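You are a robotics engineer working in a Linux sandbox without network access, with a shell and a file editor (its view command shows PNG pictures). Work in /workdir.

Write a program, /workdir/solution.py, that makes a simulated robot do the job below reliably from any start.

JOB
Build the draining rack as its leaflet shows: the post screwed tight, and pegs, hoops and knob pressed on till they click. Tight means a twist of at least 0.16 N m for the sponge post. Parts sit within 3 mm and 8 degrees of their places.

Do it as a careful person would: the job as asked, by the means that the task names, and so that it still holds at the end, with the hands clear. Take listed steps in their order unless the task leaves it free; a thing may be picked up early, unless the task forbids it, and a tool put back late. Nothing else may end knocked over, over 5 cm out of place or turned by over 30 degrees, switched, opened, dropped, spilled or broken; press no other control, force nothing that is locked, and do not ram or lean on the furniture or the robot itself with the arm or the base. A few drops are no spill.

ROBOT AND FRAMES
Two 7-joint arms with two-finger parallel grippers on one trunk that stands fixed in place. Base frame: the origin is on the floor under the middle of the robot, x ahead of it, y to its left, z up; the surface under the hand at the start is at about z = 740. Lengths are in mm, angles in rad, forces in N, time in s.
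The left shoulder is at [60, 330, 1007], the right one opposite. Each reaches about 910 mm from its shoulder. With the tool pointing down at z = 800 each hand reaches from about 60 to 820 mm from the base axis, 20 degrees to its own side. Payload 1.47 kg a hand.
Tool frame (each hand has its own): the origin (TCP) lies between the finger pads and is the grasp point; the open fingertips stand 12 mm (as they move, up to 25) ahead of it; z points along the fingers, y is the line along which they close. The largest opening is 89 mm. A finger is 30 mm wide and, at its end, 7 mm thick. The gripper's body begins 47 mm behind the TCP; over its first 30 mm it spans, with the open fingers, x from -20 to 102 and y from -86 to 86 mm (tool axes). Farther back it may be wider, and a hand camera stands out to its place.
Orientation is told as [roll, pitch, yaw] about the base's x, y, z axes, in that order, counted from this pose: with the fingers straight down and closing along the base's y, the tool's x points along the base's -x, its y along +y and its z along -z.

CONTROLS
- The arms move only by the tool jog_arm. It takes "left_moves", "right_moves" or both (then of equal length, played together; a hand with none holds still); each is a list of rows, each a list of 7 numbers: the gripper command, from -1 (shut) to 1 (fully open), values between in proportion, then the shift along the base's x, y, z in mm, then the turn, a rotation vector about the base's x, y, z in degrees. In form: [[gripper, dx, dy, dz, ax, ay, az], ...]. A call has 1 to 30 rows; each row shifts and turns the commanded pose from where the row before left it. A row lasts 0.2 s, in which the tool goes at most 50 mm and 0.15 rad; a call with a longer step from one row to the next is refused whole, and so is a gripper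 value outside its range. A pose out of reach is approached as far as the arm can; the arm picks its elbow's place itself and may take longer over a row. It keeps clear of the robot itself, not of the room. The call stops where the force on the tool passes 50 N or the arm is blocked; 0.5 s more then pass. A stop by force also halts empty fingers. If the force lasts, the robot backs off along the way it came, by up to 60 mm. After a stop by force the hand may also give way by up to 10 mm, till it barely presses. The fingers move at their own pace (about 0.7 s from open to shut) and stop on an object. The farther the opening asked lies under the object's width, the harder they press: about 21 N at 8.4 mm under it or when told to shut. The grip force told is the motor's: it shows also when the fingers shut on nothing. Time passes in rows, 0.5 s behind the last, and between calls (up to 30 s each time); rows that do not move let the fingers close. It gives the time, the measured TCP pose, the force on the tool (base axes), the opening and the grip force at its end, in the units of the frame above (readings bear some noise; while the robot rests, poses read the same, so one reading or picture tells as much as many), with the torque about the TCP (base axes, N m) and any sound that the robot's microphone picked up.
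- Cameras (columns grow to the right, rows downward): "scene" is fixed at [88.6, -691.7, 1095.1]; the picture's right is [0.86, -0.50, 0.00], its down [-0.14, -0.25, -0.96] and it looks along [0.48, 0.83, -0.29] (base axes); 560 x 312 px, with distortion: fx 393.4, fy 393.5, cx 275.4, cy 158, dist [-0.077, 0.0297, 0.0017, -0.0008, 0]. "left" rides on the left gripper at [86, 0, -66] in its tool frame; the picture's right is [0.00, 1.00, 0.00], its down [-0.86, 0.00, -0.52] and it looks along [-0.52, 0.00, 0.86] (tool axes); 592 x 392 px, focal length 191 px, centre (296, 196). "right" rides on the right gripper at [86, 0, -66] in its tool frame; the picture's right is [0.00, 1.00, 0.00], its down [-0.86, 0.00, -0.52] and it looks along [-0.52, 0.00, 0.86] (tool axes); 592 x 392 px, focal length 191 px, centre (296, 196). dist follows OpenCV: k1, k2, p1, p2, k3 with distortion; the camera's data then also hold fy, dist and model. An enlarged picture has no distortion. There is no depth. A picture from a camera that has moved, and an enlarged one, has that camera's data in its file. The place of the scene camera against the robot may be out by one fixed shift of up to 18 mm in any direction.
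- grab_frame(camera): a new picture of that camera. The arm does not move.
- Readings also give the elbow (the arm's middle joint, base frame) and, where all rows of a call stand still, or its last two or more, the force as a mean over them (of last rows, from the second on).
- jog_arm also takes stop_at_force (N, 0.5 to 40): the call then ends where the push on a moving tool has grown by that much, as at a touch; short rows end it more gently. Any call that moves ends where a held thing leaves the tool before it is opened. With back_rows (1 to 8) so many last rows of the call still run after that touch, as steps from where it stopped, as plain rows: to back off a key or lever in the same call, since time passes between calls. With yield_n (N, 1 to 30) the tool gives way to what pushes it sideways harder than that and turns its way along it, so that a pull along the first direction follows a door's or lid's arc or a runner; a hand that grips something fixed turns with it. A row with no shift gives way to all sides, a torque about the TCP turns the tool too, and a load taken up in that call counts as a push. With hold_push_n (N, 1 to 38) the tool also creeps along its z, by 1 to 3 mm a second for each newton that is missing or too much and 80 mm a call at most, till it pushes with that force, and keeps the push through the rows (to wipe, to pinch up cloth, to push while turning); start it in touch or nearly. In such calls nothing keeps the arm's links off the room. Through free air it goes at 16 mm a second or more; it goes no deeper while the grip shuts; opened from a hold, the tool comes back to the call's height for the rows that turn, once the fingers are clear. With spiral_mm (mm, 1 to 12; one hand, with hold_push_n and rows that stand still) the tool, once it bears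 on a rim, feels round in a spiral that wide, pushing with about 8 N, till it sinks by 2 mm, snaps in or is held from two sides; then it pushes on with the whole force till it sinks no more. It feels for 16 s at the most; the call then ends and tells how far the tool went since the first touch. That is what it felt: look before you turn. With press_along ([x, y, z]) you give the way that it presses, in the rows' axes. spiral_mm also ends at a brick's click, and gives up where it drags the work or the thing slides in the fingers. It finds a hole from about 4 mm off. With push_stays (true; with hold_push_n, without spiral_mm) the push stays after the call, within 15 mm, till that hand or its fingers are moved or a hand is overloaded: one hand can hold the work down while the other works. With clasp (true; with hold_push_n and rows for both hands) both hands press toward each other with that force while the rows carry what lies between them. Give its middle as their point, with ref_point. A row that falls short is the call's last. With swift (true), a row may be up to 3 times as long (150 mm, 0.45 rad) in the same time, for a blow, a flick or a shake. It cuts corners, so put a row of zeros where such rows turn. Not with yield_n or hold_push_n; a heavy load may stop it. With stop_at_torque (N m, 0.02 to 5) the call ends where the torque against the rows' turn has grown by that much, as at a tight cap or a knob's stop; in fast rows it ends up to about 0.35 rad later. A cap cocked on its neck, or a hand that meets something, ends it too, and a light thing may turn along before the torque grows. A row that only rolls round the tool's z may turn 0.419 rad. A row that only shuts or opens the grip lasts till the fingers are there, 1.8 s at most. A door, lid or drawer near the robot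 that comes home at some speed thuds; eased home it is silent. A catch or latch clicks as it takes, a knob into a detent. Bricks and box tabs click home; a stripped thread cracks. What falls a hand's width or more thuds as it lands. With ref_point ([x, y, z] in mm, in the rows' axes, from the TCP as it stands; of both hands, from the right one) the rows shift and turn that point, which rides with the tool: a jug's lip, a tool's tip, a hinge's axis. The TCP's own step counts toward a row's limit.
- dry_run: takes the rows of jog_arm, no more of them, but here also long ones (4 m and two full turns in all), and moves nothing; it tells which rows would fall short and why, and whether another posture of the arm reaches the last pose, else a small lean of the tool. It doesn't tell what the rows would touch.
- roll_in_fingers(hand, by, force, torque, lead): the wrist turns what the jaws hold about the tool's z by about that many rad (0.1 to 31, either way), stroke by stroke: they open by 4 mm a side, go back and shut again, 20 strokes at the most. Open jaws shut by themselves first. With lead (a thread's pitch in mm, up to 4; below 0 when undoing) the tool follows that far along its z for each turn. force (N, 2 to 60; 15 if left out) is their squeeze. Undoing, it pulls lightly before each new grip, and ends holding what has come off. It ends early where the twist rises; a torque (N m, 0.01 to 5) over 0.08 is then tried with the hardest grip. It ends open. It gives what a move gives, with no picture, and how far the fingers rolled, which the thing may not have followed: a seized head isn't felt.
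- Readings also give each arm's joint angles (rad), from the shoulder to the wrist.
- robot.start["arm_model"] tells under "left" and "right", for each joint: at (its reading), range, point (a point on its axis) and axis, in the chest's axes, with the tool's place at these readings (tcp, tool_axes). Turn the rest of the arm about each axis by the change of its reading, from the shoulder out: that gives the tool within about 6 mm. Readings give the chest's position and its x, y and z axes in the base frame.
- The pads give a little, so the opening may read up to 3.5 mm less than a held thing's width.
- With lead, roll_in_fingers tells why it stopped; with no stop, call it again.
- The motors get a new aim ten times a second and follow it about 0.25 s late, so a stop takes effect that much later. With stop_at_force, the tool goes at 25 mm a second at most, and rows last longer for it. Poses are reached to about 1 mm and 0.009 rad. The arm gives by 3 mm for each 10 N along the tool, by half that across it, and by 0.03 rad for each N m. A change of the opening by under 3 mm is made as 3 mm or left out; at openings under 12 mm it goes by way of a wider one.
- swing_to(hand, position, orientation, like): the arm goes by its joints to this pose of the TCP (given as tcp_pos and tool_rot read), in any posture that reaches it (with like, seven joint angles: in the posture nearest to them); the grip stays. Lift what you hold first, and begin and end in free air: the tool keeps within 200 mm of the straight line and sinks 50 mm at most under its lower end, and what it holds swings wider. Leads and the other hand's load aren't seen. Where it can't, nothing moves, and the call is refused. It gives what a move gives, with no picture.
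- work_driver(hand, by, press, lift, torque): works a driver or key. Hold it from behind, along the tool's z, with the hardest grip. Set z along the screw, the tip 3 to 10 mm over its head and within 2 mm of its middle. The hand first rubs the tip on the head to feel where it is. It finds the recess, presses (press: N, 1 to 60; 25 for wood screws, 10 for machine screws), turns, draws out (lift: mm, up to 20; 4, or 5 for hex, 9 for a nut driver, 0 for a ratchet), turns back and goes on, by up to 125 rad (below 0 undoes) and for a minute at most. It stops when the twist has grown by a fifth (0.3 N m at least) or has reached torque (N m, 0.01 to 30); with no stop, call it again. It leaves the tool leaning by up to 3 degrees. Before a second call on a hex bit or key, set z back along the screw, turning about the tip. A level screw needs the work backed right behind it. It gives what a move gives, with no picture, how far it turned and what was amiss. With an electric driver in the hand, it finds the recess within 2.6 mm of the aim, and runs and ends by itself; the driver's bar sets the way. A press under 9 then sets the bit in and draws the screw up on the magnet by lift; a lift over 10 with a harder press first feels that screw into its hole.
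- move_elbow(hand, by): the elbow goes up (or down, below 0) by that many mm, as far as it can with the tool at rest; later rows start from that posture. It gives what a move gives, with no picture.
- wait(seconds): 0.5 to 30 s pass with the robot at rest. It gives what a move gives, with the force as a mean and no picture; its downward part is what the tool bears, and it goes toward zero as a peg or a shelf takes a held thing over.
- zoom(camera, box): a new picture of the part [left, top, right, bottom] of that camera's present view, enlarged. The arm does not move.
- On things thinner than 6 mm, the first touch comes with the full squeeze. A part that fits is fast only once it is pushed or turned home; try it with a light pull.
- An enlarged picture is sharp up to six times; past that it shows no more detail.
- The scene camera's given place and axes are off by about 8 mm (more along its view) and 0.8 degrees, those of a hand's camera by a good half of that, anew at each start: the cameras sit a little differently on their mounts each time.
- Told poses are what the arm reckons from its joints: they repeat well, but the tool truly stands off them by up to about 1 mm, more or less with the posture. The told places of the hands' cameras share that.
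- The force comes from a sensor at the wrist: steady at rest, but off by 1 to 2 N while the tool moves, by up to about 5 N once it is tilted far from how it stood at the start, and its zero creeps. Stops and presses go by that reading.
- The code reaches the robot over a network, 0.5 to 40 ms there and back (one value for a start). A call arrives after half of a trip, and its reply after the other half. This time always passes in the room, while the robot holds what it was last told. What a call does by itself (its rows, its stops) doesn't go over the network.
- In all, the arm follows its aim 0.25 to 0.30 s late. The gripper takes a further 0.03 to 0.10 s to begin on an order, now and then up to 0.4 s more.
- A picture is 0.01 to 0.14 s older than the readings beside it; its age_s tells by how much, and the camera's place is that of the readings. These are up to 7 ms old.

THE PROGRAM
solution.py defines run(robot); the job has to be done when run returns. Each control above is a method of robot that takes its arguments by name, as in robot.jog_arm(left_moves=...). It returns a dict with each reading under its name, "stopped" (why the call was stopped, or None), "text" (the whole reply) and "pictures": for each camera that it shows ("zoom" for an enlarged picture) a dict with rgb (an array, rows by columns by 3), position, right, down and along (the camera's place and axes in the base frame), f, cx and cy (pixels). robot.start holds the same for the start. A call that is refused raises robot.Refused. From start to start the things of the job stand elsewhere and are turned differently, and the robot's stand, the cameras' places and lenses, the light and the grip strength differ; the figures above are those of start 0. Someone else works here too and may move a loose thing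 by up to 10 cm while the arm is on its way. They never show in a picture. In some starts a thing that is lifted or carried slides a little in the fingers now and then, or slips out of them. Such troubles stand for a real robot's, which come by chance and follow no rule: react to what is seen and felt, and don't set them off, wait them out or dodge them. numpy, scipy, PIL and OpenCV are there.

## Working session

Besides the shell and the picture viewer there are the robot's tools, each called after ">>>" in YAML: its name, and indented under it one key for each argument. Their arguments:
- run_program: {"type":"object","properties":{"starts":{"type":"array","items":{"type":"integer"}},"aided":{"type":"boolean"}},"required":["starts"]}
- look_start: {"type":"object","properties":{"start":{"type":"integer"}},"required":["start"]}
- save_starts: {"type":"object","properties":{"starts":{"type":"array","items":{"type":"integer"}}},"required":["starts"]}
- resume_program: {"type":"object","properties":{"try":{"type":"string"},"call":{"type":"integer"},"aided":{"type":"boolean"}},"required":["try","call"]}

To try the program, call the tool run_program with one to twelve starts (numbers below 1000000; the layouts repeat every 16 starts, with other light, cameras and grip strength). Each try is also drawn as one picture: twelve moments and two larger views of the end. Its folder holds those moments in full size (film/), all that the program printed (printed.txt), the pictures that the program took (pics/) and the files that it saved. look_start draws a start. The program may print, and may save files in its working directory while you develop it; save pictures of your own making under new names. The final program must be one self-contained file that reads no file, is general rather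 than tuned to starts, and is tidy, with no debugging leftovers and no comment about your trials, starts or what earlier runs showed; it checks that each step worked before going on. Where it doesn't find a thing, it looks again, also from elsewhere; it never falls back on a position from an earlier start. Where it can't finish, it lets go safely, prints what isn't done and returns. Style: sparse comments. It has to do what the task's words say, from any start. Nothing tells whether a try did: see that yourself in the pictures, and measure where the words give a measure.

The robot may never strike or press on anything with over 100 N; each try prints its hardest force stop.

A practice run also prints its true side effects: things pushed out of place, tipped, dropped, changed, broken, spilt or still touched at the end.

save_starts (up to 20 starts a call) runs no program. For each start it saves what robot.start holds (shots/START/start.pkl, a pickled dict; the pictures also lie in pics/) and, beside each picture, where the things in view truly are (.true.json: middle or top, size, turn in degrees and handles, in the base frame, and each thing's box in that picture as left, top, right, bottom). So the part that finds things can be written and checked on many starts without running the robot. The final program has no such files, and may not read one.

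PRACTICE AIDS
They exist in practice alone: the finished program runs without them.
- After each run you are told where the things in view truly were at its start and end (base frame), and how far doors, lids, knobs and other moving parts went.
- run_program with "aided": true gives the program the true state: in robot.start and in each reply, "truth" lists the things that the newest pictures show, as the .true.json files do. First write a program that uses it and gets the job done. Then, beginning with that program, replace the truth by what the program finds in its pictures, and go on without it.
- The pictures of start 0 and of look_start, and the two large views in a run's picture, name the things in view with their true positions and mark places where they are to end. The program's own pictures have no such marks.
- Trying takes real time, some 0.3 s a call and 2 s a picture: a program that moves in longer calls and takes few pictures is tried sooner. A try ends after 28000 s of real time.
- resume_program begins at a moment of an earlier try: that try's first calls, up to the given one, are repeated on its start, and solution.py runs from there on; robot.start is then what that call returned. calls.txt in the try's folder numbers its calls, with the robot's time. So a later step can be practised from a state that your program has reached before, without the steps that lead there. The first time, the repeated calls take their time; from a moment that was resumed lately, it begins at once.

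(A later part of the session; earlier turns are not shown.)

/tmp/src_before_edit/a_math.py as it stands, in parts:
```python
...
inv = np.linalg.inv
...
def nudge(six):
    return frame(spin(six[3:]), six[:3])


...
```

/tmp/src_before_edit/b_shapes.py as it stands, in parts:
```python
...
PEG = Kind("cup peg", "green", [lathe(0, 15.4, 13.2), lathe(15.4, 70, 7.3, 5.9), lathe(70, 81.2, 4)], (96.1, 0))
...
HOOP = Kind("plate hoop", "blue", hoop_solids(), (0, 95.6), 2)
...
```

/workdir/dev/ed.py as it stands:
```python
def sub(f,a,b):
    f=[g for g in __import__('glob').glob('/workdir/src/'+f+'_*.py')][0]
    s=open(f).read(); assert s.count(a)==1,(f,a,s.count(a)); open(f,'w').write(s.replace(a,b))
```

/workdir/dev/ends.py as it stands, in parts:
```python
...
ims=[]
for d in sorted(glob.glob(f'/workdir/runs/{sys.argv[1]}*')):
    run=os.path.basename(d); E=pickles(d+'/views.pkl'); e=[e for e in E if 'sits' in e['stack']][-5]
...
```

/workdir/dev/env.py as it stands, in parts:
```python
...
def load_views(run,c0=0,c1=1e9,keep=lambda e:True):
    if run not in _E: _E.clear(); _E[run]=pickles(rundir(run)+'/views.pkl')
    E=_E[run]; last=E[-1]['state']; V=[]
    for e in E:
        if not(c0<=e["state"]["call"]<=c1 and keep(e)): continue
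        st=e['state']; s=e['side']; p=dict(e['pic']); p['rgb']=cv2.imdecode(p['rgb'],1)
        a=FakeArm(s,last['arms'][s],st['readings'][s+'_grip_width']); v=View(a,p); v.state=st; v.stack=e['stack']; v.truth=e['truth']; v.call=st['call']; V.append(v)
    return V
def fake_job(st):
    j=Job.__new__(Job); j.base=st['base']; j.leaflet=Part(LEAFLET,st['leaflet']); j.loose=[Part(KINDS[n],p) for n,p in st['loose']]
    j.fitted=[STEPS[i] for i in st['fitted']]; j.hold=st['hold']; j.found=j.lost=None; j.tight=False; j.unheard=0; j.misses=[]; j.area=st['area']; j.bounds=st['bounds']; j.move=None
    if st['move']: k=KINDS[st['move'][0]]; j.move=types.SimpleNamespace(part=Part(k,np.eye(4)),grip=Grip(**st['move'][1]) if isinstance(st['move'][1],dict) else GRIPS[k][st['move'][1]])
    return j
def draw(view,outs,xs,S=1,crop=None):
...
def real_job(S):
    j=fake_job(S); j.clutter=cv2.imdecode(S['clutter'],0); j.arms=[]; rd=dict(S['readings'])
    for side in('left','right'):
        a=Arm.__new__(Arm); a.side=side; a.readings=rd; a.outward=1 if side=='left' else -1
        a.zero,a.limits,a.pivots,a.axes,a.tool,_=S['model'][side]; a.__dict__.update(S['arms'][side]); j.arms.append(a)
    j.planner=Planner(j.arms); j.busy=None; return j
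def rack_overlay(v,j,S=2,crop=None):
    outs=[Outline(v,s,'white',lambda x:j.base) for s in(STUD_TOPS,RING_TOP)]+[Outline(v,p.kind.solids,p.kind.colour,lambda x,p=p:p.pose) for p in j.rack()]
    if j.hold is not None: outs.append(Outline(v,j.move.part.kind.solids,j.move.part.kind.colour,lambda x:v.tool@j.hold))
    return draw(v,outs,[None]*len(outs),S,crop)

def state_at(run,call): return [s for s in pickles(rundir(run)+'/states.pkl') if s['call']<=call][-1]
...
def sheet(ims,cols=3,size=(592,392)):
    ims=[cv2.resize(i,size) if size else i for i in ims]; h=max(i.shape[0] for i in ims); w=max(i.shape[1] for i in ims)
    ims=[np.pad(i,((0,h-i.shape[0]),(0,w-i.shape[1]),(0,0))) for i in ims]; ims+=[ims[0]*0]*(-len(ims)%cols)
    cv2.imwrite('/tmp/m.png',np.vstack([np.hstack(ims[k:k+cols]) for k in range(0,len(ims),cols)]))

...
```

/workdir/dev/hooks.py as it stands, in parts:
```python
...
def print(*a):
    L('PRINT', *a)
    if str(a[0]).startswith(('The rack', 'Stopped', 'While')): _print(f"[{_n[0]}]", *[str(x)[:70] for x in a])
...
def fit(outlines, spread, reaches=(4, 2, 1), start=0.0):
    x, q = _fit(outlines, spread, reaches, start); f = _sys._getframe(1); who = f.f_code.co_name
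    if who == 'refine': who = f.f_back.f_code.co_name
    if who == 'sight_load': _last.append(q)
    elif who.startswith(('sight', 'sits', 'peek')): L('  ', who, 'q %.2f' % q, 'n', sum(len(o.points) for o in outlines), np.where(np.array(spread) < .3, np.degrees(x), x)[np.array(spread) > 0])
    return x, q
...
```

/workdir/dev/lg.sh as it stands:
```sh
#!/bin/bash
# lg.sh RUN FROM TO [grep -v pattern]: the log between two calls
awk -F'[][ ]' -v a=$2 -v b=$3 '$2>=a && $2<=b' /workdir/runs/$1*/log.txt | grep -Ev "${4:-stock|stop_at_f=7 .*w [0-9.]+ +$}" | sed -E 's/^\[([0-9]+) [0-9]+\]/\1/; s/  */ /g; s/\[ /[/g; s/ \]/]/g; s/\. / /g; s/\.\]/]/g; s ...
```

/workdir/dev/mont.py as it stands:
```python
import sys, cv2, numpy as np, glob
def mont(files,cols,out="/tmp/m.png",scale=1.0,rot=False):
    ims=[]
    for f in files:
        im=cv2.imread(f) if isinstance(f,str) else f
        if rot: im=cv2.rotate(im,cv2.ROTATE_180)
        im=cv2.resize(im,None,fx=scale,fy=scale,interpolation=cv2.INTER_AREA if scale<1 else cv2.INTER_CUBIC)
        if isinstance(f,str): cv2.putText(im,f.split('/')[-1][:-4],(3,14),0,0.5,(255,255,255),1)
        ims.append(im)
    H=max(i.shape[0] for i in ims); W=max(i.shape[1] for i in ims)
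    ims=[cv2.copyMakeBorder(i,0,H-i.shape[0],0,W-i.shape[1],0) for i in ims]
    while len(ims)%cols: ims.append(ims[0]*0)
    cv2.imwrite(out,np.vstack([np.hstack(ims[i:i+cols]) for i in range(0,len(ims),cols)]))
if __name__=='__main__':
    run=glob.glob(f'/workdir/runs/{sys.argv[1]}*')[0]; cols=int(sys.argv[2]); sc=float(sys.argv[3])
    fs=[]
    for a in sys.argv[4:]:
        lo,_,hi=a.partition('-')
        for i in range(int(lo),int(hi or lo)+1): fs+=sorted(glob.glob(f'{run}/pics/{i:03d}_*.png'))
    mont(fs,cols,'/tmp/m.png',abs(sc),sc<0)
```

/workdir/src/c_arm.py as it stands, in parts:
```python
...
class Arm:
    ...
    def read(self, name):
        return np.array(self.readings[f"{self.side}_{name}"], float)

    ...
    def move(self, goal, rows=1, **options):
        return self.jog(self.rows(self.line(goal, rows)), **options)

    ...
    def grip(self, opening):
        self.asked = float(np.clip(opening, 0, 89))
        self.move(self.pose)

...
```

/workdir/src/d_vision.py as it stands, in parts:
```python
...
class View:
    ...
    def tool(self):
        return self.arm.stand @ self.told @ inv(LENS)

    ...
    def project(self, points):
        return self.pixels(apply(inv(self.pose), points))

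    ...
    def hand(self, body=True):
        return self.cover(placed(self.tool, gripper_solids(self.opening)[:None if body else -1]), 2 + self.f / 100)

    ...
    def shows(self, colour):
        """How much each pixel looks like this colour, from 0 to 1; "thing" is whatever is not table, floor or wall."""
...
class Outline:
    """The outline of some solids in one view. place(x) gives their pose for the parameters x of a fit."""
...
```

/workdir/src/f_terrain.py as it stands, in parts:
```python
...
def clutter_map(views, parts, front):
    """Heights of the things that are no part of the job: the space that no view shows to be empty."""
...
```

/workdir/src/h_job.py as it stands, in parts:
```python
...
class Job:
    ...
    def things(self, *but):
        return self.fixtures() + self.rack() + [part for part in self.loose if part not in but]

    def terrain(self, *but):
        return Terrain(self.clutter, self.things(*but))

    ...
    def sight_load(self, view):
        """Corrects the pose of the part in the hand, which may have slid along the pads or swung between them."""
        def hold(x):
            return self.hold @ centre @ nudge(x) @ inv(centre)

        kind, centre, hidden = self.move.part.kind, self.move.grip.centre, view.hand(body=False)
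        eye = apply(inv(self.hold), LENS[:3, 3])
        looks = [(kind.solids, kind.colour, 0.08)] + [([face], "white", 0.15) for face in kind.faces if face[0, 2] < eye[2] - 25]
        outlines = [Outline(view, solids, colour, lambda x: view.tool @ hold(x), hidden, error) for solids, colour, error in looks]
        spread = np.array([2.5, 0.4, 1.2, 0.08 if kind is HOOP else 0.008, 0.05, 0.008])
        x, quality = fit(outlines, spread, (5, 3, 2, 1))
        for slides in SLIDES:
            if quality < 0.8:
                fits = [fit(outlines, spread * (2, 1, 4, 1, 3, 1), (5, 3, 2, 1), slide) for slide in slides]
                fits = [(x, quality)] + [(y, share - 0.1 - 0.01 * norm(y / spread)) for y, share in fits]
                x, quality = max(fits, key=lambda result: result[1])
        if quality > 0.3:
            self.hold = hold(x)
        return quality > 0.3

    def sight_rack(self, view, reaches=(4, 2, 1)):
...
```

View /tmp/m.png

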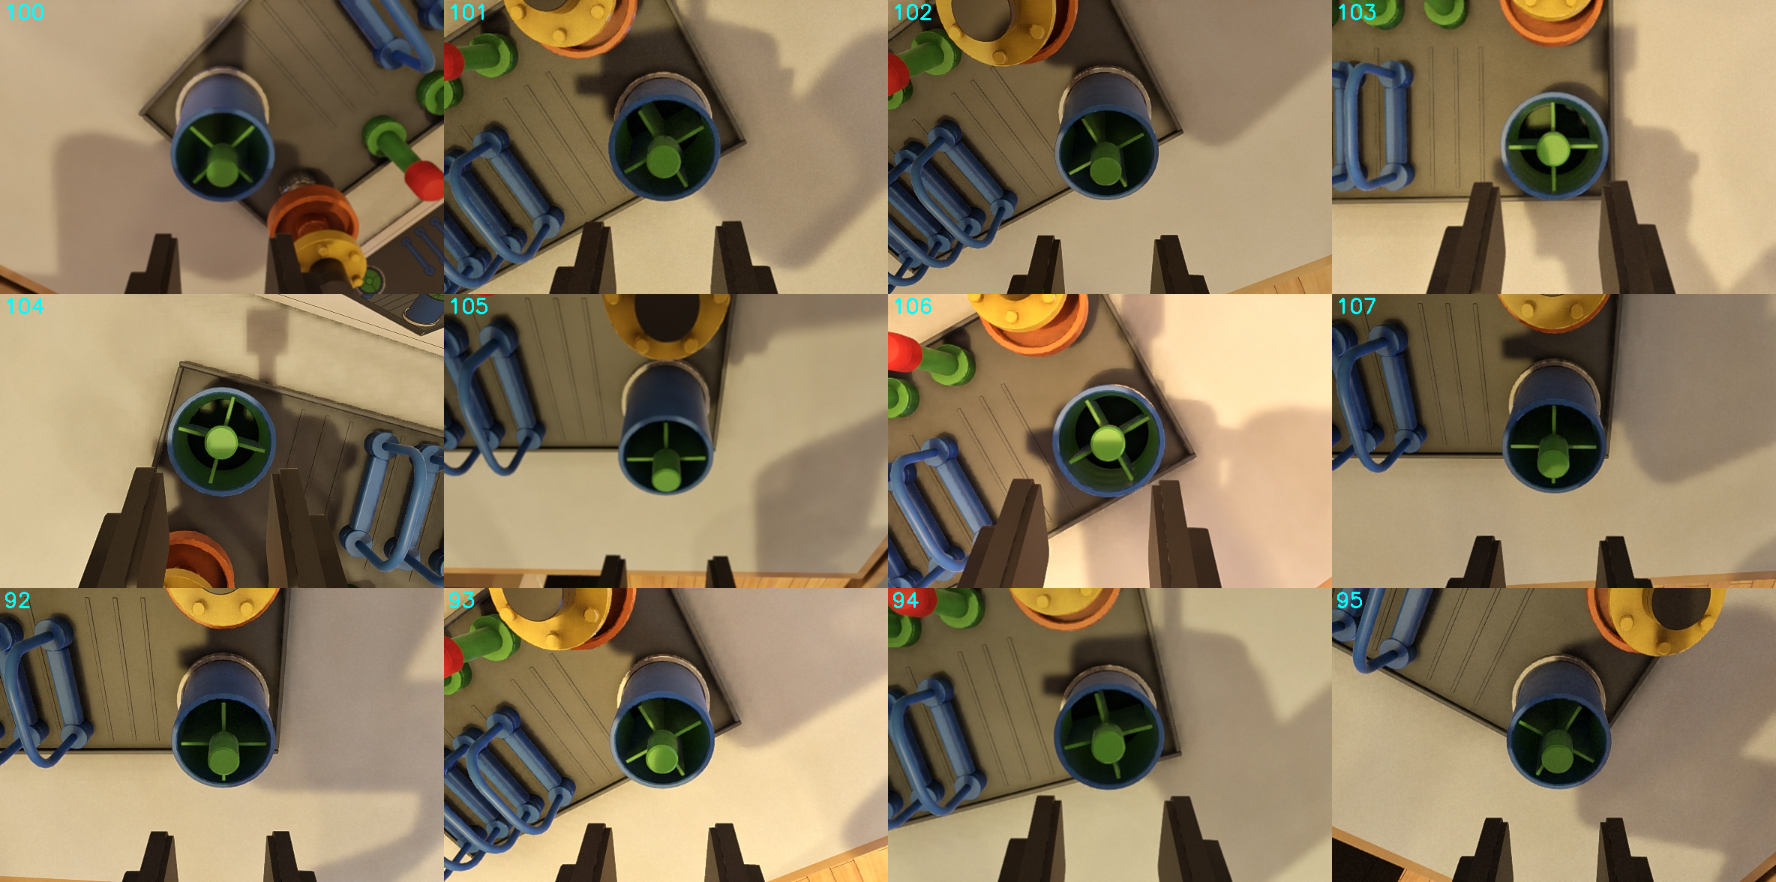

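```bash
cd /workdir; W=200 dev/lg.sh 041_start107 76 285 | cut -c1-200 | head -90
```

```text
76 sight_rack q 0.73 n 186 [-0.1 0.1 -0.2 -0.1]
76 TILT q 0.87 [0 -0 0.1] [1.3 0]
76 sits q 0.89 n 116 [-0 -0.1 0.4 -0.1 1.1]
76 STEP 1 cup peg
76 MOVE cup peg [548.2 217.2 754] right lean 65+ skew 0 cost 3.6 final
86 grip 0 14.1 28.0 [537.4 212.6 771] [0.1 -0.1 0.3]
86 insert
88 r 26 [549.4 194.5 804.6] F [-0.5 0.2 0.1] w 0.0 row 4: the held thing left the tool 
88 PRINT cup peg: the cup peg has slipped out of the fingers
88 search
102 candidates [('1.84', [549.0, 212.0, 754.0], [-10.0, -3.0, -1.0], 0), ('1.83', [549.0, 212.0, 754.0], [-10.0, -3.0, -1.0], 0), ('-0.32', [561.0, 194.0, 789.0], [-10.0, 2.0, -2.0], 1)]
114 candidates [('1.91', [550.0, 212.0, 754.0], [-10.0, -2.0, -1.0], 0), ('1.91', [550.0, 212.0, 754.0], [-10.0, -2.0, -1.0], 0), ('1.91', [550.0, 212.0, 754.0], [-10.0, -2.0, -1.0], 0)]
114 PRINT found cup peg [549.5 212 754] [-9.6 -2.5 -1.1] False False
114 MOVE cup peg [510.6 110.5 754] right lean 45- skew 0 cost 3.8 final
126 grip 0 13.7 27.3 [510.9 97.8 771.1] [0.1 0.1 0.5]
126 insert
131 sight_rack q 0.68 n 229 [-0.1 -0.6 0.1 -0.3]
136 sight_load q 0.94/0.94 [0.8 0.1 0.1] [0.3 0.7 -0]
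139 r 10 f2.5 [716.5 55.4 813] F [0.4 0 0.5] w 13.7 row 4: TOUCH 
145 bear 8 [-0.2 0.5 11.1 0.2 -0] -> [-0 0.6 6.1 0 0.1] F [1 0 0.9] due 0 
145 10.5:2(0.8) 9.3:5(1.7) 8.8:6(0.8) 6.5:6(0.2) 6.1:8(2.2) 6.1:1(1.0)
152 r 1 [716.8 55.8 802.8] F [-0.7 -0.6 12] w 13.7 snap
153 bear 26 [-0 0.6 6.1 0 0.1] -> [0.3 0.8 1.1 -0.2 0.3] F [-0.8 1.5 -1.6] due -1 snap
153 6.1:4(3.0) 6.1:5(0.4) 6.1:8(2.2) 5.8:9(0.4) 5.4:11(1.9) 4.6:14(2.2) 1.0:12(0.9) 1.1:-2(1.7)
154 grip 27 27.8 0.1 [717 55.5 803] [0 0 0.1]
161 sight_rack q 0.64 n 476 [0.1 -0.3 0 0.1]
161 TILT q 0.93 [0 0 0.4] [0.5 0.8]
161 sits q 0.94 n 196 [0.2 0.3 0.6 -0.2 0]
161 STEP 2 cup peg
161 MOVE cup peg [549.5 212 754] left lean 65+ skew 0 cost 3.6 final
164 SWING [0.1 -0.7 -0.6 2.4 -0.4 1.3 -0.3]
174 grip 0 13.3 27.8 [536.6 203.9 771.8] [0.5 -0.4 0.3]
174 insert
178 sight_rack q 0.61 n 430 [0.2 0.1 -0.5 -0.1]
183 sight_load q 0.91/0.91 [0.6 0.1 0.2] [-0.2 -0.1 0]
186 l 10 f2.5 [710.4 18.9 810.1] F [0.5 -0.9 0.7] w 13.3 row 4: TOUCH 
192 bear 8 [-0.3 0.4 11.8 0.1 -0.1] -> [0.7 -0.1 7.4 -0.2 -0] F [0.1 -0.1 0.6] due 0 
192 11.7:3(0.9) 10.7:5(0.8) 8.4:5(0.4) 7.8:7(1.1) 7.3:9(1.8) 7.4:1(0.1)
199 l 1 [711.5 18.6 801.2] F [0.4 -1.3 13.1] w 13.7 snap
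200 bear 26 [0.7 -0.1 7.4 -0.2 -0] -> [0.7 0 2.9 -0.2 -0.1] F [0.4 -0.4 0.3] due -1 snap
200 7.3:3(1.3) 7.4:6(1.4) 7.3:8(1.6) 7.0:11(1.5) 6.8:13(2.7) 6.4:15(1.7) 2.9:13(0.9) 2.9:0(0.6)
201 grip 27 27.4 0.0 [711.1 18.7 801] [0.3 -0.6 0.2]
208 sight_rack q 0.64 n 349 [-0.2 0.7 -0.1 0.1]
208 TILT q 0.93 [-0 0 0.1] [1.9 0.4]
208 sits q 0.78 n 122 [0 0 0.5 -0.1 1]
208 STEP 3 cup peg
208 MOVE cup peg [511.4 -45.5 754] right lean 45- skew 0 cost 4.3 final
211 SWING [0.1 -0.7 -0.6 2.4 -0.4 1.3 -0.3]
221 grip 0 13.7 28.0 [524.5 -53.7 770.9] [0 0.3 -0.3]
221 insert
226 sight_rack q 0.57 n 333 [-1 -0.3 -0 -0.1]
231 sight_load q 0.31/0.38 [1.8 -0.1 -0.1] [0.2 1.1 -0]
234 r 10 f2.5 [720.6 -40.6 807.8] F [0.7 0.6 1.1] w 13.7 row 7: TOUCH 
240 bear 8 [-0.2 0.1 5.6 0.2 -0.2] -> [0.1 -0.8 4.7 0.5 -0.2] F [-0.5 0.3 0.1] due 0 
240 5.6:3(2.0) 5.0:5(2.0) 5.0:8(0.9) 4.9:8(1.0) 5.0:10(0.6) 4.7:0(0.6)
250 bear 26 [0.1 -0.8 4.7 0.5 -0.2] -> [-8.1 -10.7 -18 1.6 1.4] F [-0.1 -1.3 0.2] due 0 
250 4.7:2(0.5) 4.7:7(3.1) 4.7:8(1.8) 4.3:12(3.0) 4.2:14(1.7) 4.1:16(3.8) 2.2:17(4.5) 1.7:19(5.0) 81.9:-0(3.1) 82.0:0(1.3)
251 grip 27 27.8 0.1 [713.9 -49.7 785] [0 0 0.3]
254 press_all
258 sight_rack q 0.47 n 623 [1.4 -0.2 0.4 0.1]
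258 TILT q 0.02 [0 -0 0] [0.2 -0]
258 sits q 0.01 n 195 [0 -0 0 0 0]
258 search
270 candidates [('1.83', [720.0, -28.0, 765.0], [-3.0, -10.0, -1.0], 0), ('1.51', [720.0, -32.0, 754.0], [-3.0, -9.0, -1.0], 0), ('0.37', [725.0, -20.0, 791.0], [1.0, -0.0, 10.0], 1), ('0.16', [732.0,
282 candidates [('1.80', [720.0, -28.0, 765.0], [-3.0, -10.0, -1.0], 0), ('1.80', [720.0, -28.0, 765.0], [-3.0, -10.0, -1.0], 0), ('1.23', [720.0, -25.0, 754.0], [-3.0, -9.0, -1.0], 0)]
282 PRINT found cup peg [720.1 -27.7 765] [-2.9 -9.5 -1.1] True False
282 PRINT NOT SITTING cup peg
282 MOVE cup peg [720.1 -27.7 765] right lean 55+ skew 0 cost 3.8 final
```

```bash
cd /workdir; cat > /tmp/v.py <<'E'
exec(open('/workdir/dev/env.py').read())
ims=[]
for run,c0,c1 in (('041_start107',120,137),('041_start107',208,232)):
    V=load_views(run,c0,c1)
    for v in V[-3:]:
        j=fake_job(v.state); print(run,v.call,v.stack[:2])
        ims.append(rack_overlay(v,j,1) if j.hold is not None else v.rgb[...,::-1].copy())
sheet(ims,3)
E
python3 /tmp/v.py
```

```text
041_start107 120 ['sight_part', 'pick']
041_start107 131 ['peek', 'insert']
041_start107 136 ['line_up', 'insert']
041_start107 215 ['sight_part', 'pick']
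041_start107 226 ['peek', 'insert']
041_start107 231 ['line_up', 'insert']
```

View /tmp/m.png

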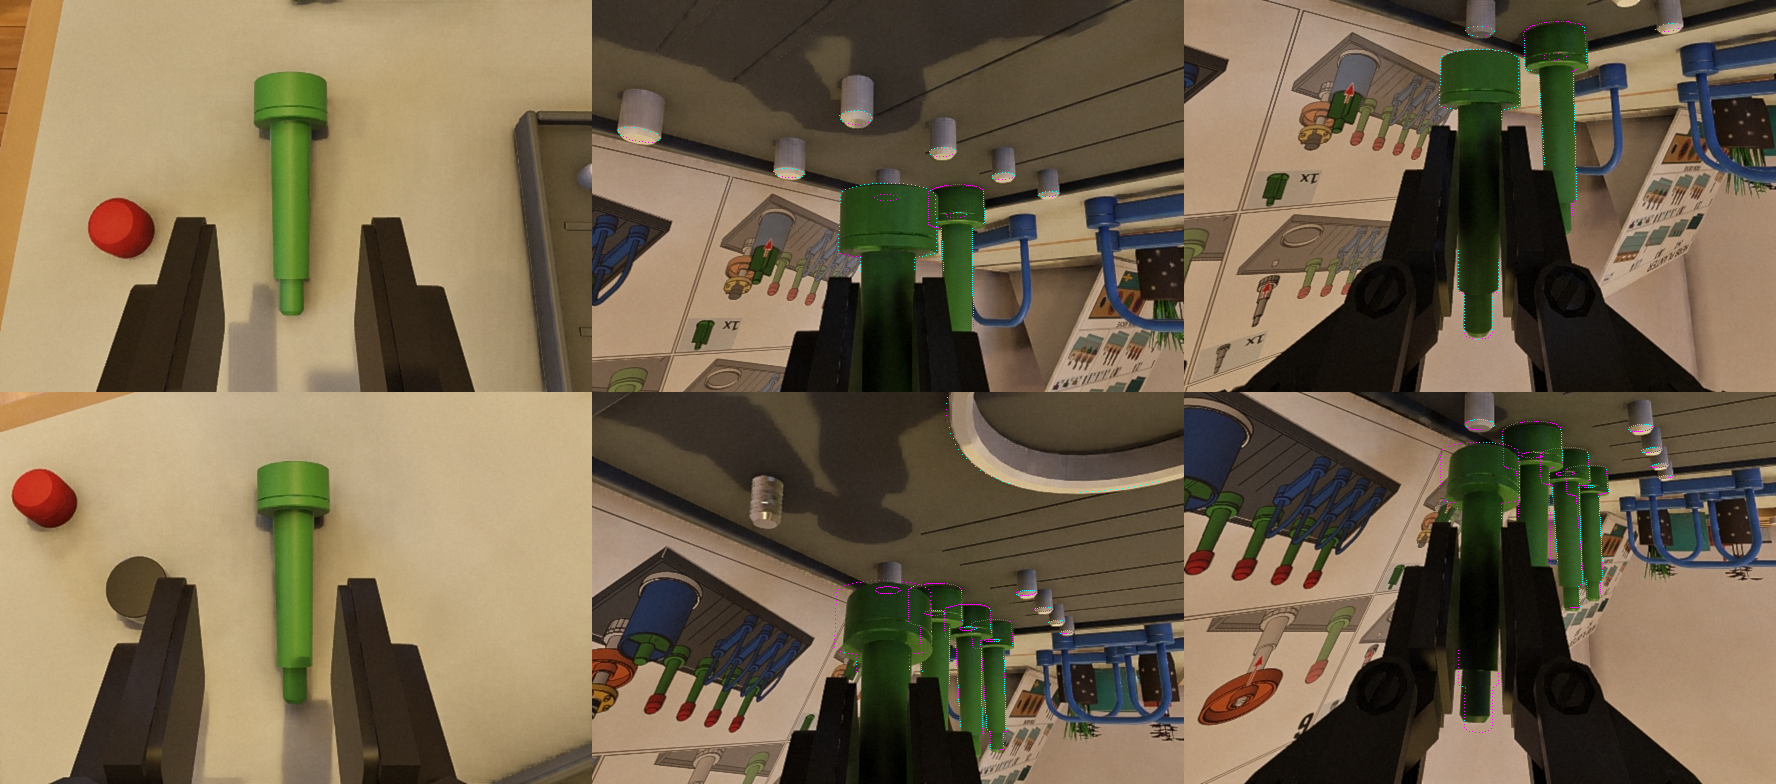

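```bash
cd /workdir; cat > /tmp/v.py <<'E'
exec(open('/workdir/dev/env.py').read())
ims=[]
for run,c in (('041_start107',231),('039_start90',145)):
    v=load_views(run,c,c)[0]; j=fake_job(v.state); centre=j.move.grip.centre; h0=j.hold
    def hold(x): return h0@centre@nudge(x)@inv(centre)
    o=[Outline(v,PEG.solids,'green',lambda x:v.tool@hold(x),v.hand(body=False),0.08)]
    spread=np.array([2.5,0.4,1.2,0.008,0.05,0.008]); R=[]; t=time.time()
    for sw in np.arange(-1.2,1.21,.15):
        for x in (-8,0,8):
            for z in (-12,-6,0,6):
                y,q=fit(o,spread*(2,1,4,1,3,1),(5,3,2,1),np.array([x,0,z,0,sw,0])); R.append((q,sw,x,z,y,len(o[0].points)))
    R.sort(key=lambda r:-r[0]); print(time.time()-t,len(R))
    for r in R[:6]: print(np.round(r[:4],2),r[4],r[5])
    ims.append(draw(v,o,[R[0][4]],1))
    # fixed prior
    R=[]
    for sw in np.arange(-1.2,1.21,.15):
        for x in (-8,0,8):
            for z in (-12,-6,0,6):
                s=nudge(np.array([x,0,z,0,sw,0])); o=[Outline(v,PEG.solids,'green',lambda x:v.tool@h0@centre@s@nudge(x)@inv(centre),v.hand(body=False),0.08)]
                y,q=fit(o,spread*(2,1,4,1,3,1),(5,3,2,1)); R.append((q,sw,x,z,y,len(o[0].points),s))
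    R.sort(key=lambda r:-r[0]); print('own prior')
    for r in R[:6]: print(np.round(r[:4],2),r[4],r[5])
    s=R[0][6]; ims.append(draw(v,o,[R[0][4]],1))
sheet(ims,2)
E
python3 /tmp/v.py
```

```text
1.2947909832000732 204
[ 0.41 -0.9   8.    6.  ] [ 6.91 -0.22 -2.01  0.01 -0.23  0.  ] 130
[  0.4   1.2   0.  -12. ] [ 2.2  -0.13 -0.13  0.    0.09 -0.  ] 134
[ 0.4  0.6 -8.   6. ] [ 2.26 -0.13 -0.03  0.    0.1  -0.  ] 135
[ 0.39  1.05  0.   -6.  ] [ 2.26 -0.13 -0.26  0.    0.08 -0.  ] 136
[ 0.39 -1.05 -8.    0.  ] [ 7.01 -0.22 -1.92  0.01 -0.28  0.  ] 132
[ 0.39 -0.9   0.    6.  ] [ 7.48 -0.19 -1.3   0.01 -0.22  0.  ] 128
own prior
[  0.49  -0.45   0.   -12.  ] [ 4.88  0.17  2.11  0.   -0.14  0.  ] 118
[  0.48  -0.45   8.   -12.  ] [ 2.53 -0.03  4.01  0.   -0.05  0.  ] 122
[ 0.47 -0.6   8.    6.  ] [-3.82 -0.4  -5.7   0.    0.07 -0.  ] 116
[ 0.46 -0.75  8.   -6.  ] [-3.44  0.07  0.41  0.    0.16 -0.  ] 121
[  0.45  -0.6   -8.   -12.  ] [ 5.48  0.46  0.05 -0.   -0.1  -0.  ] 115
[  0.44  -0.9   -8.   -12.  ] [-0.09  0.36  0.12 -0.    0.04  0.  ] 102
0.9689843654632568 204
[ 0.23  1.05 -8.    0.  ] [7.47 0.08 5.93 0.   0.8  0.  ] 75
[ 0.22 -1.05  0.   -6.  ] [ 8.83 -0.13 -9.01  0.   -0.86  0.  ] 79
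[  0.22  -0.9   -8.   -12.  ] [ 8.75 -0.13 -8.91  0.   -0.87  0.  ] 75
[ 0.22  1.2  -8.    0.  ] [ 4.07  0.11  6.01  0.    0.86 -0.  ] 75
[ 0.21  0.9  -8.    6.  ] [ 6.27  0.23  5.77 -0.    0.83  0.  ] 76
[0.21 1.05 0.   6.  ] [ 7.54  0.07  6.05  0.    0.8  -0.  ] 76
own prior
[ 0.45  0.9  -8.    6.  ] [ 1.05 -0.02  2.34 -0.    0.08  0.  ] 76
[ 0.44 -1.2   8.    0.  ] [-0.5  -0.35 -1.74  0.01  0.05 -0.  ] 39
[ 0.44 -1.05  8.    0.  ] [-0.   -0.34 -2.17  0.01 -0.09  0.  ] 37
[0.42 0.75 0.   6.  ] [-2.81  0.16 -1.79  0.    0.22 -0.  ] 77
[0.41 0.9  0.   6.  ] [-2.56  0.14 -2.37  0.    0.08 -0.  ] 76
[ 0.4 -1.2  8.  -6. ] [ 4.94 -0.33  0.7   0.01  0.05 -0.  ] 38
```

View /tmp/m.png

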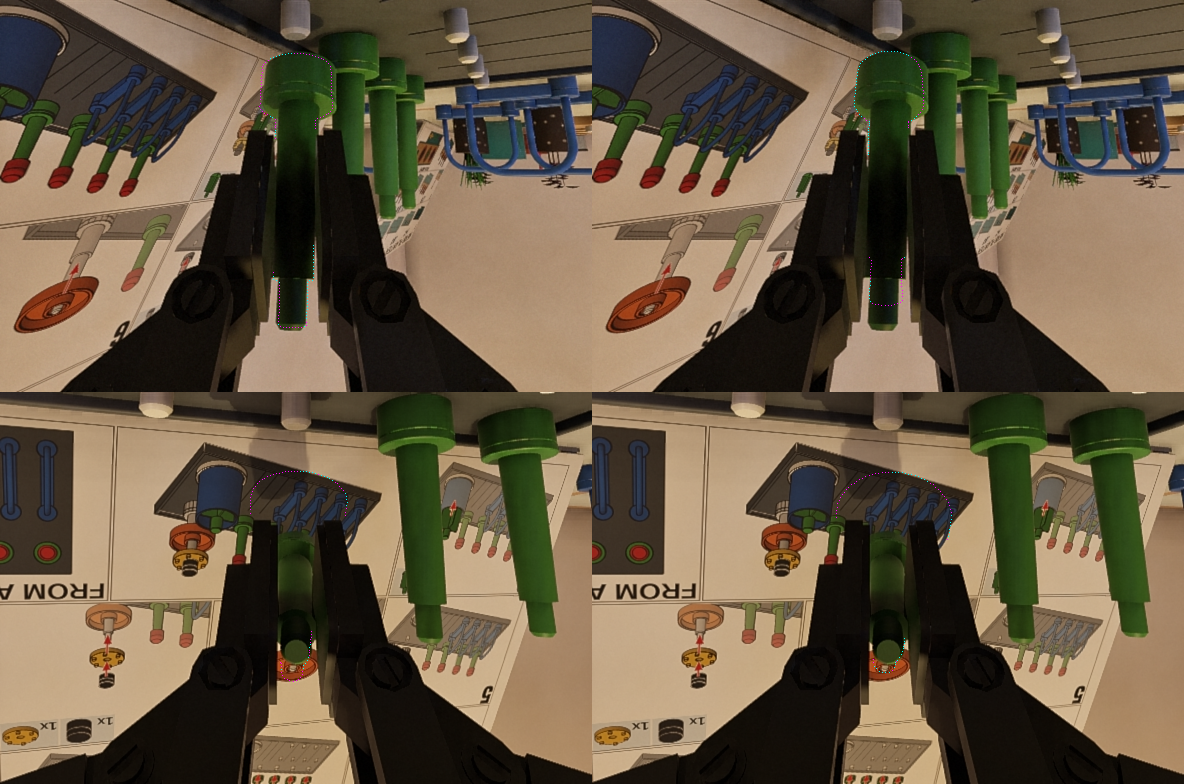

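```bash
cd /workdir; cat > /tmp/e.py <<'E'
exec(open('/workdir/dev/ed.py').read())
sub('h','''        if quality > 0.3:
            self.hold = hold(x)
        return quality > 0.3
''','''        if quality < (0.55 if kind in (PEG, HOOP) else 0.3):
            return False
        self.hold = hold(x)
        return True
''')
E
python3 /tmp/e.py; W=200 dev/lg.sh 041_start105 249 600 | grep -vE "sight_rack|candidates" | cut -c1-170 | head -70
cat > /tmp/v.py <<'E'
exec(open('/workdir/dev/env.py').read())
V=load_views('041_start105',249,620,lambda e:'search' in e['stack'])
S=state_at('041_start105',249); j=real_job(S)
T=j.terrain(); m=cv2.applyColorMap(np.uint8(np.clip(T.top*2.0,0,255)),cv2.COLORMAP_JET)[::-1,::-1][170:400,200:560]
sheet([V[0].rgb[...,::-1],V[2].rgb[...,::-1],V[5].rgb[...,::-1],m],2,(740,490))
E
python3 /tmp/v.py
```

```text
249 TILT q 0.86 [0 0 0.2] [0.4 -0]
249 sits q 0.93 n 194 [0.4 0.2 0.3 0.1 0.1]
249 STEP 3 cup peg
249 CLEARING None None
249 NO MOVE
249 make_room
249 stroke ('right', array([341.9, 147.8, 781.5]), array([-0.6, 0.2, -0.8]), array([35 , -60.6, 0]))
254 r 15 f2 [341.3 147.4 787.6] F [0.6 0.6 0.8] w 0.0 row 15: TOUCH 
256 r 12 f10 [375.8 86.5 786.2] F [0.4 0.6 -0.2] w 0.0 
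257 find_rack
271 base [591.4 -97.9 740.8] -88.3
271 search
295 PRINT found cup peg [340.5 125.9 754] [2.1 -9.7 -1.1] False False
295 CLEARING None None
295 NO MOVE
295 make_room
295 stroke ('right', array([349.2, 131.6, 785.8]), array([-0.6, 0.5, -0.7]), array([58 , -15.5, 0]))
298 r 15 f2 [349.6 131.4 785.7] F [1.1 0.8 0] w 0.0 
299 r 12 f10 [407.8 115.4 785.9] F [1 0.7 0] w 0.0 
300 find_rack
314 base [591.5 -97.7 741] -88.3
314 search
338 PRINT found cup peg [340.5 125.7 754] [2 -9.7 -1.1] False False
338 CLEARING None None
338 NO MOVE
338 make_room
338 stroke ('left', array([350.1, 119.8, 785.4]), array([-0.5, -0.4, -0.8]), array([58 , 15.5, 0]))
341 SWING [0.1 -0.7 -0.6 2.4 -0.4 1.3 -0.3]
344 l 15 f2 [350.3 120.2 785.3] F [-0.2 0.6 0.1] w 0.0 
345 l 12 f10 [408.4 136.9 784.9] F [-0.2 0.7 -0.4] w 0.0 
346 find_rack
360 base [590.7 -97.7 740.7] -88.3
360 search
384 PRINT found cup peg [339.8 125.8 754] [2 -9.7 -1.1] False False
384 CLEARING None None
384 NO MOVE
384 make_room
384 stroke ('left', array([355.5, 125.3, 779.4]), array([-0.7, -0.5, -0.5]), array([58 , 15.5, 0]))
387 l 15 f2 [356.2 125.8 780.2] F [-0.5 0.5 0] w 0.0 
388 l 12 f10 [413.4 141 779.9] F [-0.5 0.5 -0.1] w 0.0 
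389 find_rack
403 base [590.7 -98.1 740.5] -88.3
403 search
427 PRINT found cup peg [340 126 754] [2.1 -9.7 -1.1] False False
427 CLEARING None None
427 NO MOVE
427 make_room
427 stroke ('left', array([343.4, 138.3, 777.5]), array([-0.6, -0.1, -0.8]), array([58 , 15.5, 0]))
430 l 15 f2 [343.2 137.7 782.1] F [-0.2 0.6 -0.1] w 0.0 row 15: TOUCH 
432 l 12 f10 [355.4 140.3 784.7] F [-0.6 0.6 2.1] w 0.0 row 4: TOUCH 
433 find_rack
436 DRY 13 : row 11, 12, 13 (row 11: joint 1 at its end (1 is at the shoulder); short by 21.0 mm and 0.087 rad; another posture of the arm reaches the last pose)
437 ELBOW [177 351.9 1280.1] [2.6 -0.3 -2.1 2.1 0.1 1.5 -0.7]
438 DRY 13 : row 11, 12, 13 (row 11: joint 1 at its end (1 is at the shoulder); short by 23.0 mm and 0.105 rad; another posture of the arm reaches the last pose)
438 unwind
442 SWING [0.1 -0.7 -0.6 2.4 -0.4 1.3 -0.3]
454 base [591 -97.7 740.6] -88.3
454 search
478 PRINT found cup peg [345.5 127.2 754] [2 -9.7 -1.1] False False
478 CLEARING None None
478 NO MOVE
478 make_room
478 stroke ('left', array([357.2, 123 , 778.9]), array([-0.6, -0.5, -0.7]), array([53.8, 14.4, 0]))
481 l 15 f2 [357.5 123.9 779.7] F [-0.3 0.8 -0.5] w 0.0 
482 l 12 f10 [411.7 137.9 779.7] F [-0.3 0.6 -0.3] w 0.0 
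483 find_rack
497 base [590.9 -97.9 740.1] -88.3
497 search
521 PRINT found cup peg [345.3 127.2 754] [2 -9.7 -1.1] False False
524 SWING [0.1 -0.7 -0.6 2.4 -0.4 1.3 -0.3]
```

View /tmp/m.png

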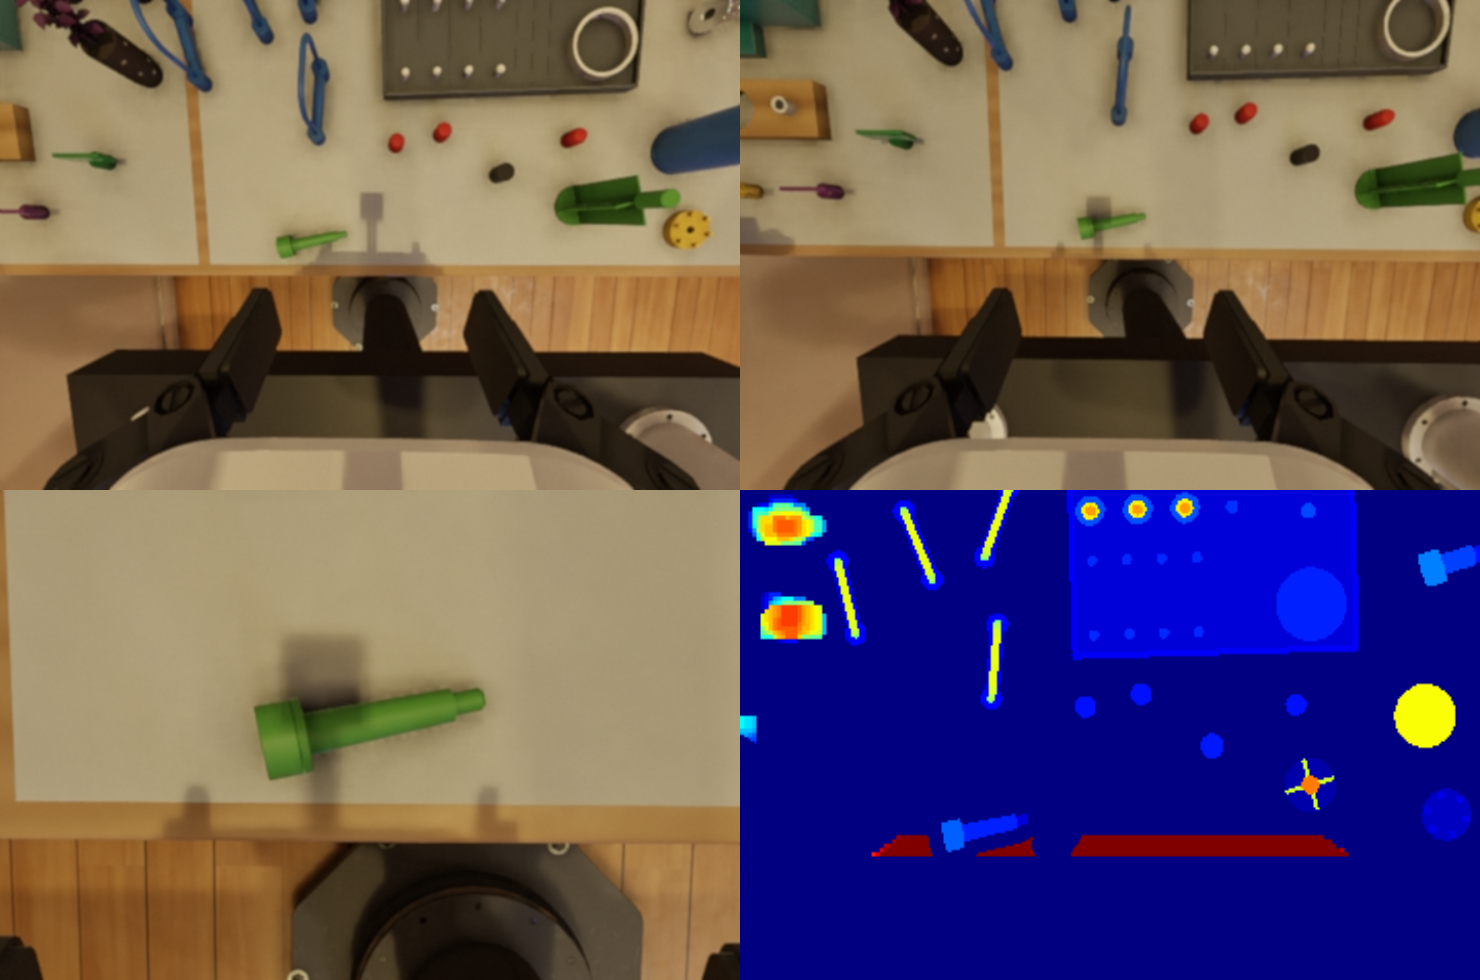

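```bash
cd /workdir; cat > dev/clut.py <<'E'
exec(open('/workdir/dev/env.py').read())
import os
ims=[]
for d in sorted(glob.glob(f'/workdir/runs/{sys.argv[1]}*')):
    run=os.path.basename(d); j=real_job(state_at(run,40))
    if len(sys.argv)>2:
        V=load_views(run,0,33); j.clutter=clutter_map(V,j.things(),j.area[:,0].min()-20)
    T=j.terrain(); m=cv2.applyColorMap(np.uint8(np.clip(T.top*2.0,0,255)),cv2.COLORMAP_BONE); m[j.clutter>0]=cv2.applyColorMap(np.uint8(np.clip(j.clutter*2.0,0,255)),cv2.COLORMAP_AUTUMN)[j.clutter>0]
    m=m[::-1,::-1][40:380].copy(); cv2.putText(m,run[9:],(5,25),0,.9,(255,255,0),2); ims.append(m)
sheet(ims,3,(600,268))
E
python3 dev/clut.py 041; cp /tmp/m.png /tmp/m1.png; cat > /tmp/v.py <<'E'
exec(open('/workdir/dev/env.py').read())
V=load_views('041_start105',0,33); ims=[]
line=np.array([(330,y,745) for y in range(-300,300,10)],float)
for k in (0,1,2,10,11,4):
    v=V[k]; im=v.rgb[...,::-1].copy(); t=cv2.cvtColor(np.uint8(255*v.shows('thing')*(1-.6*v.hand())),cv2.COLOR_GRAY2BGR)
    for p in v.project(line):
        for i in (im,t): cv2.circle(i,(int(p[0]),int(p[1])),1,(0,0,255),-1)
    ims+= [im,t]
sheet(ims,4,(444,294))
E
python3 /tmp/v.py
```

```text
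(no output)
```

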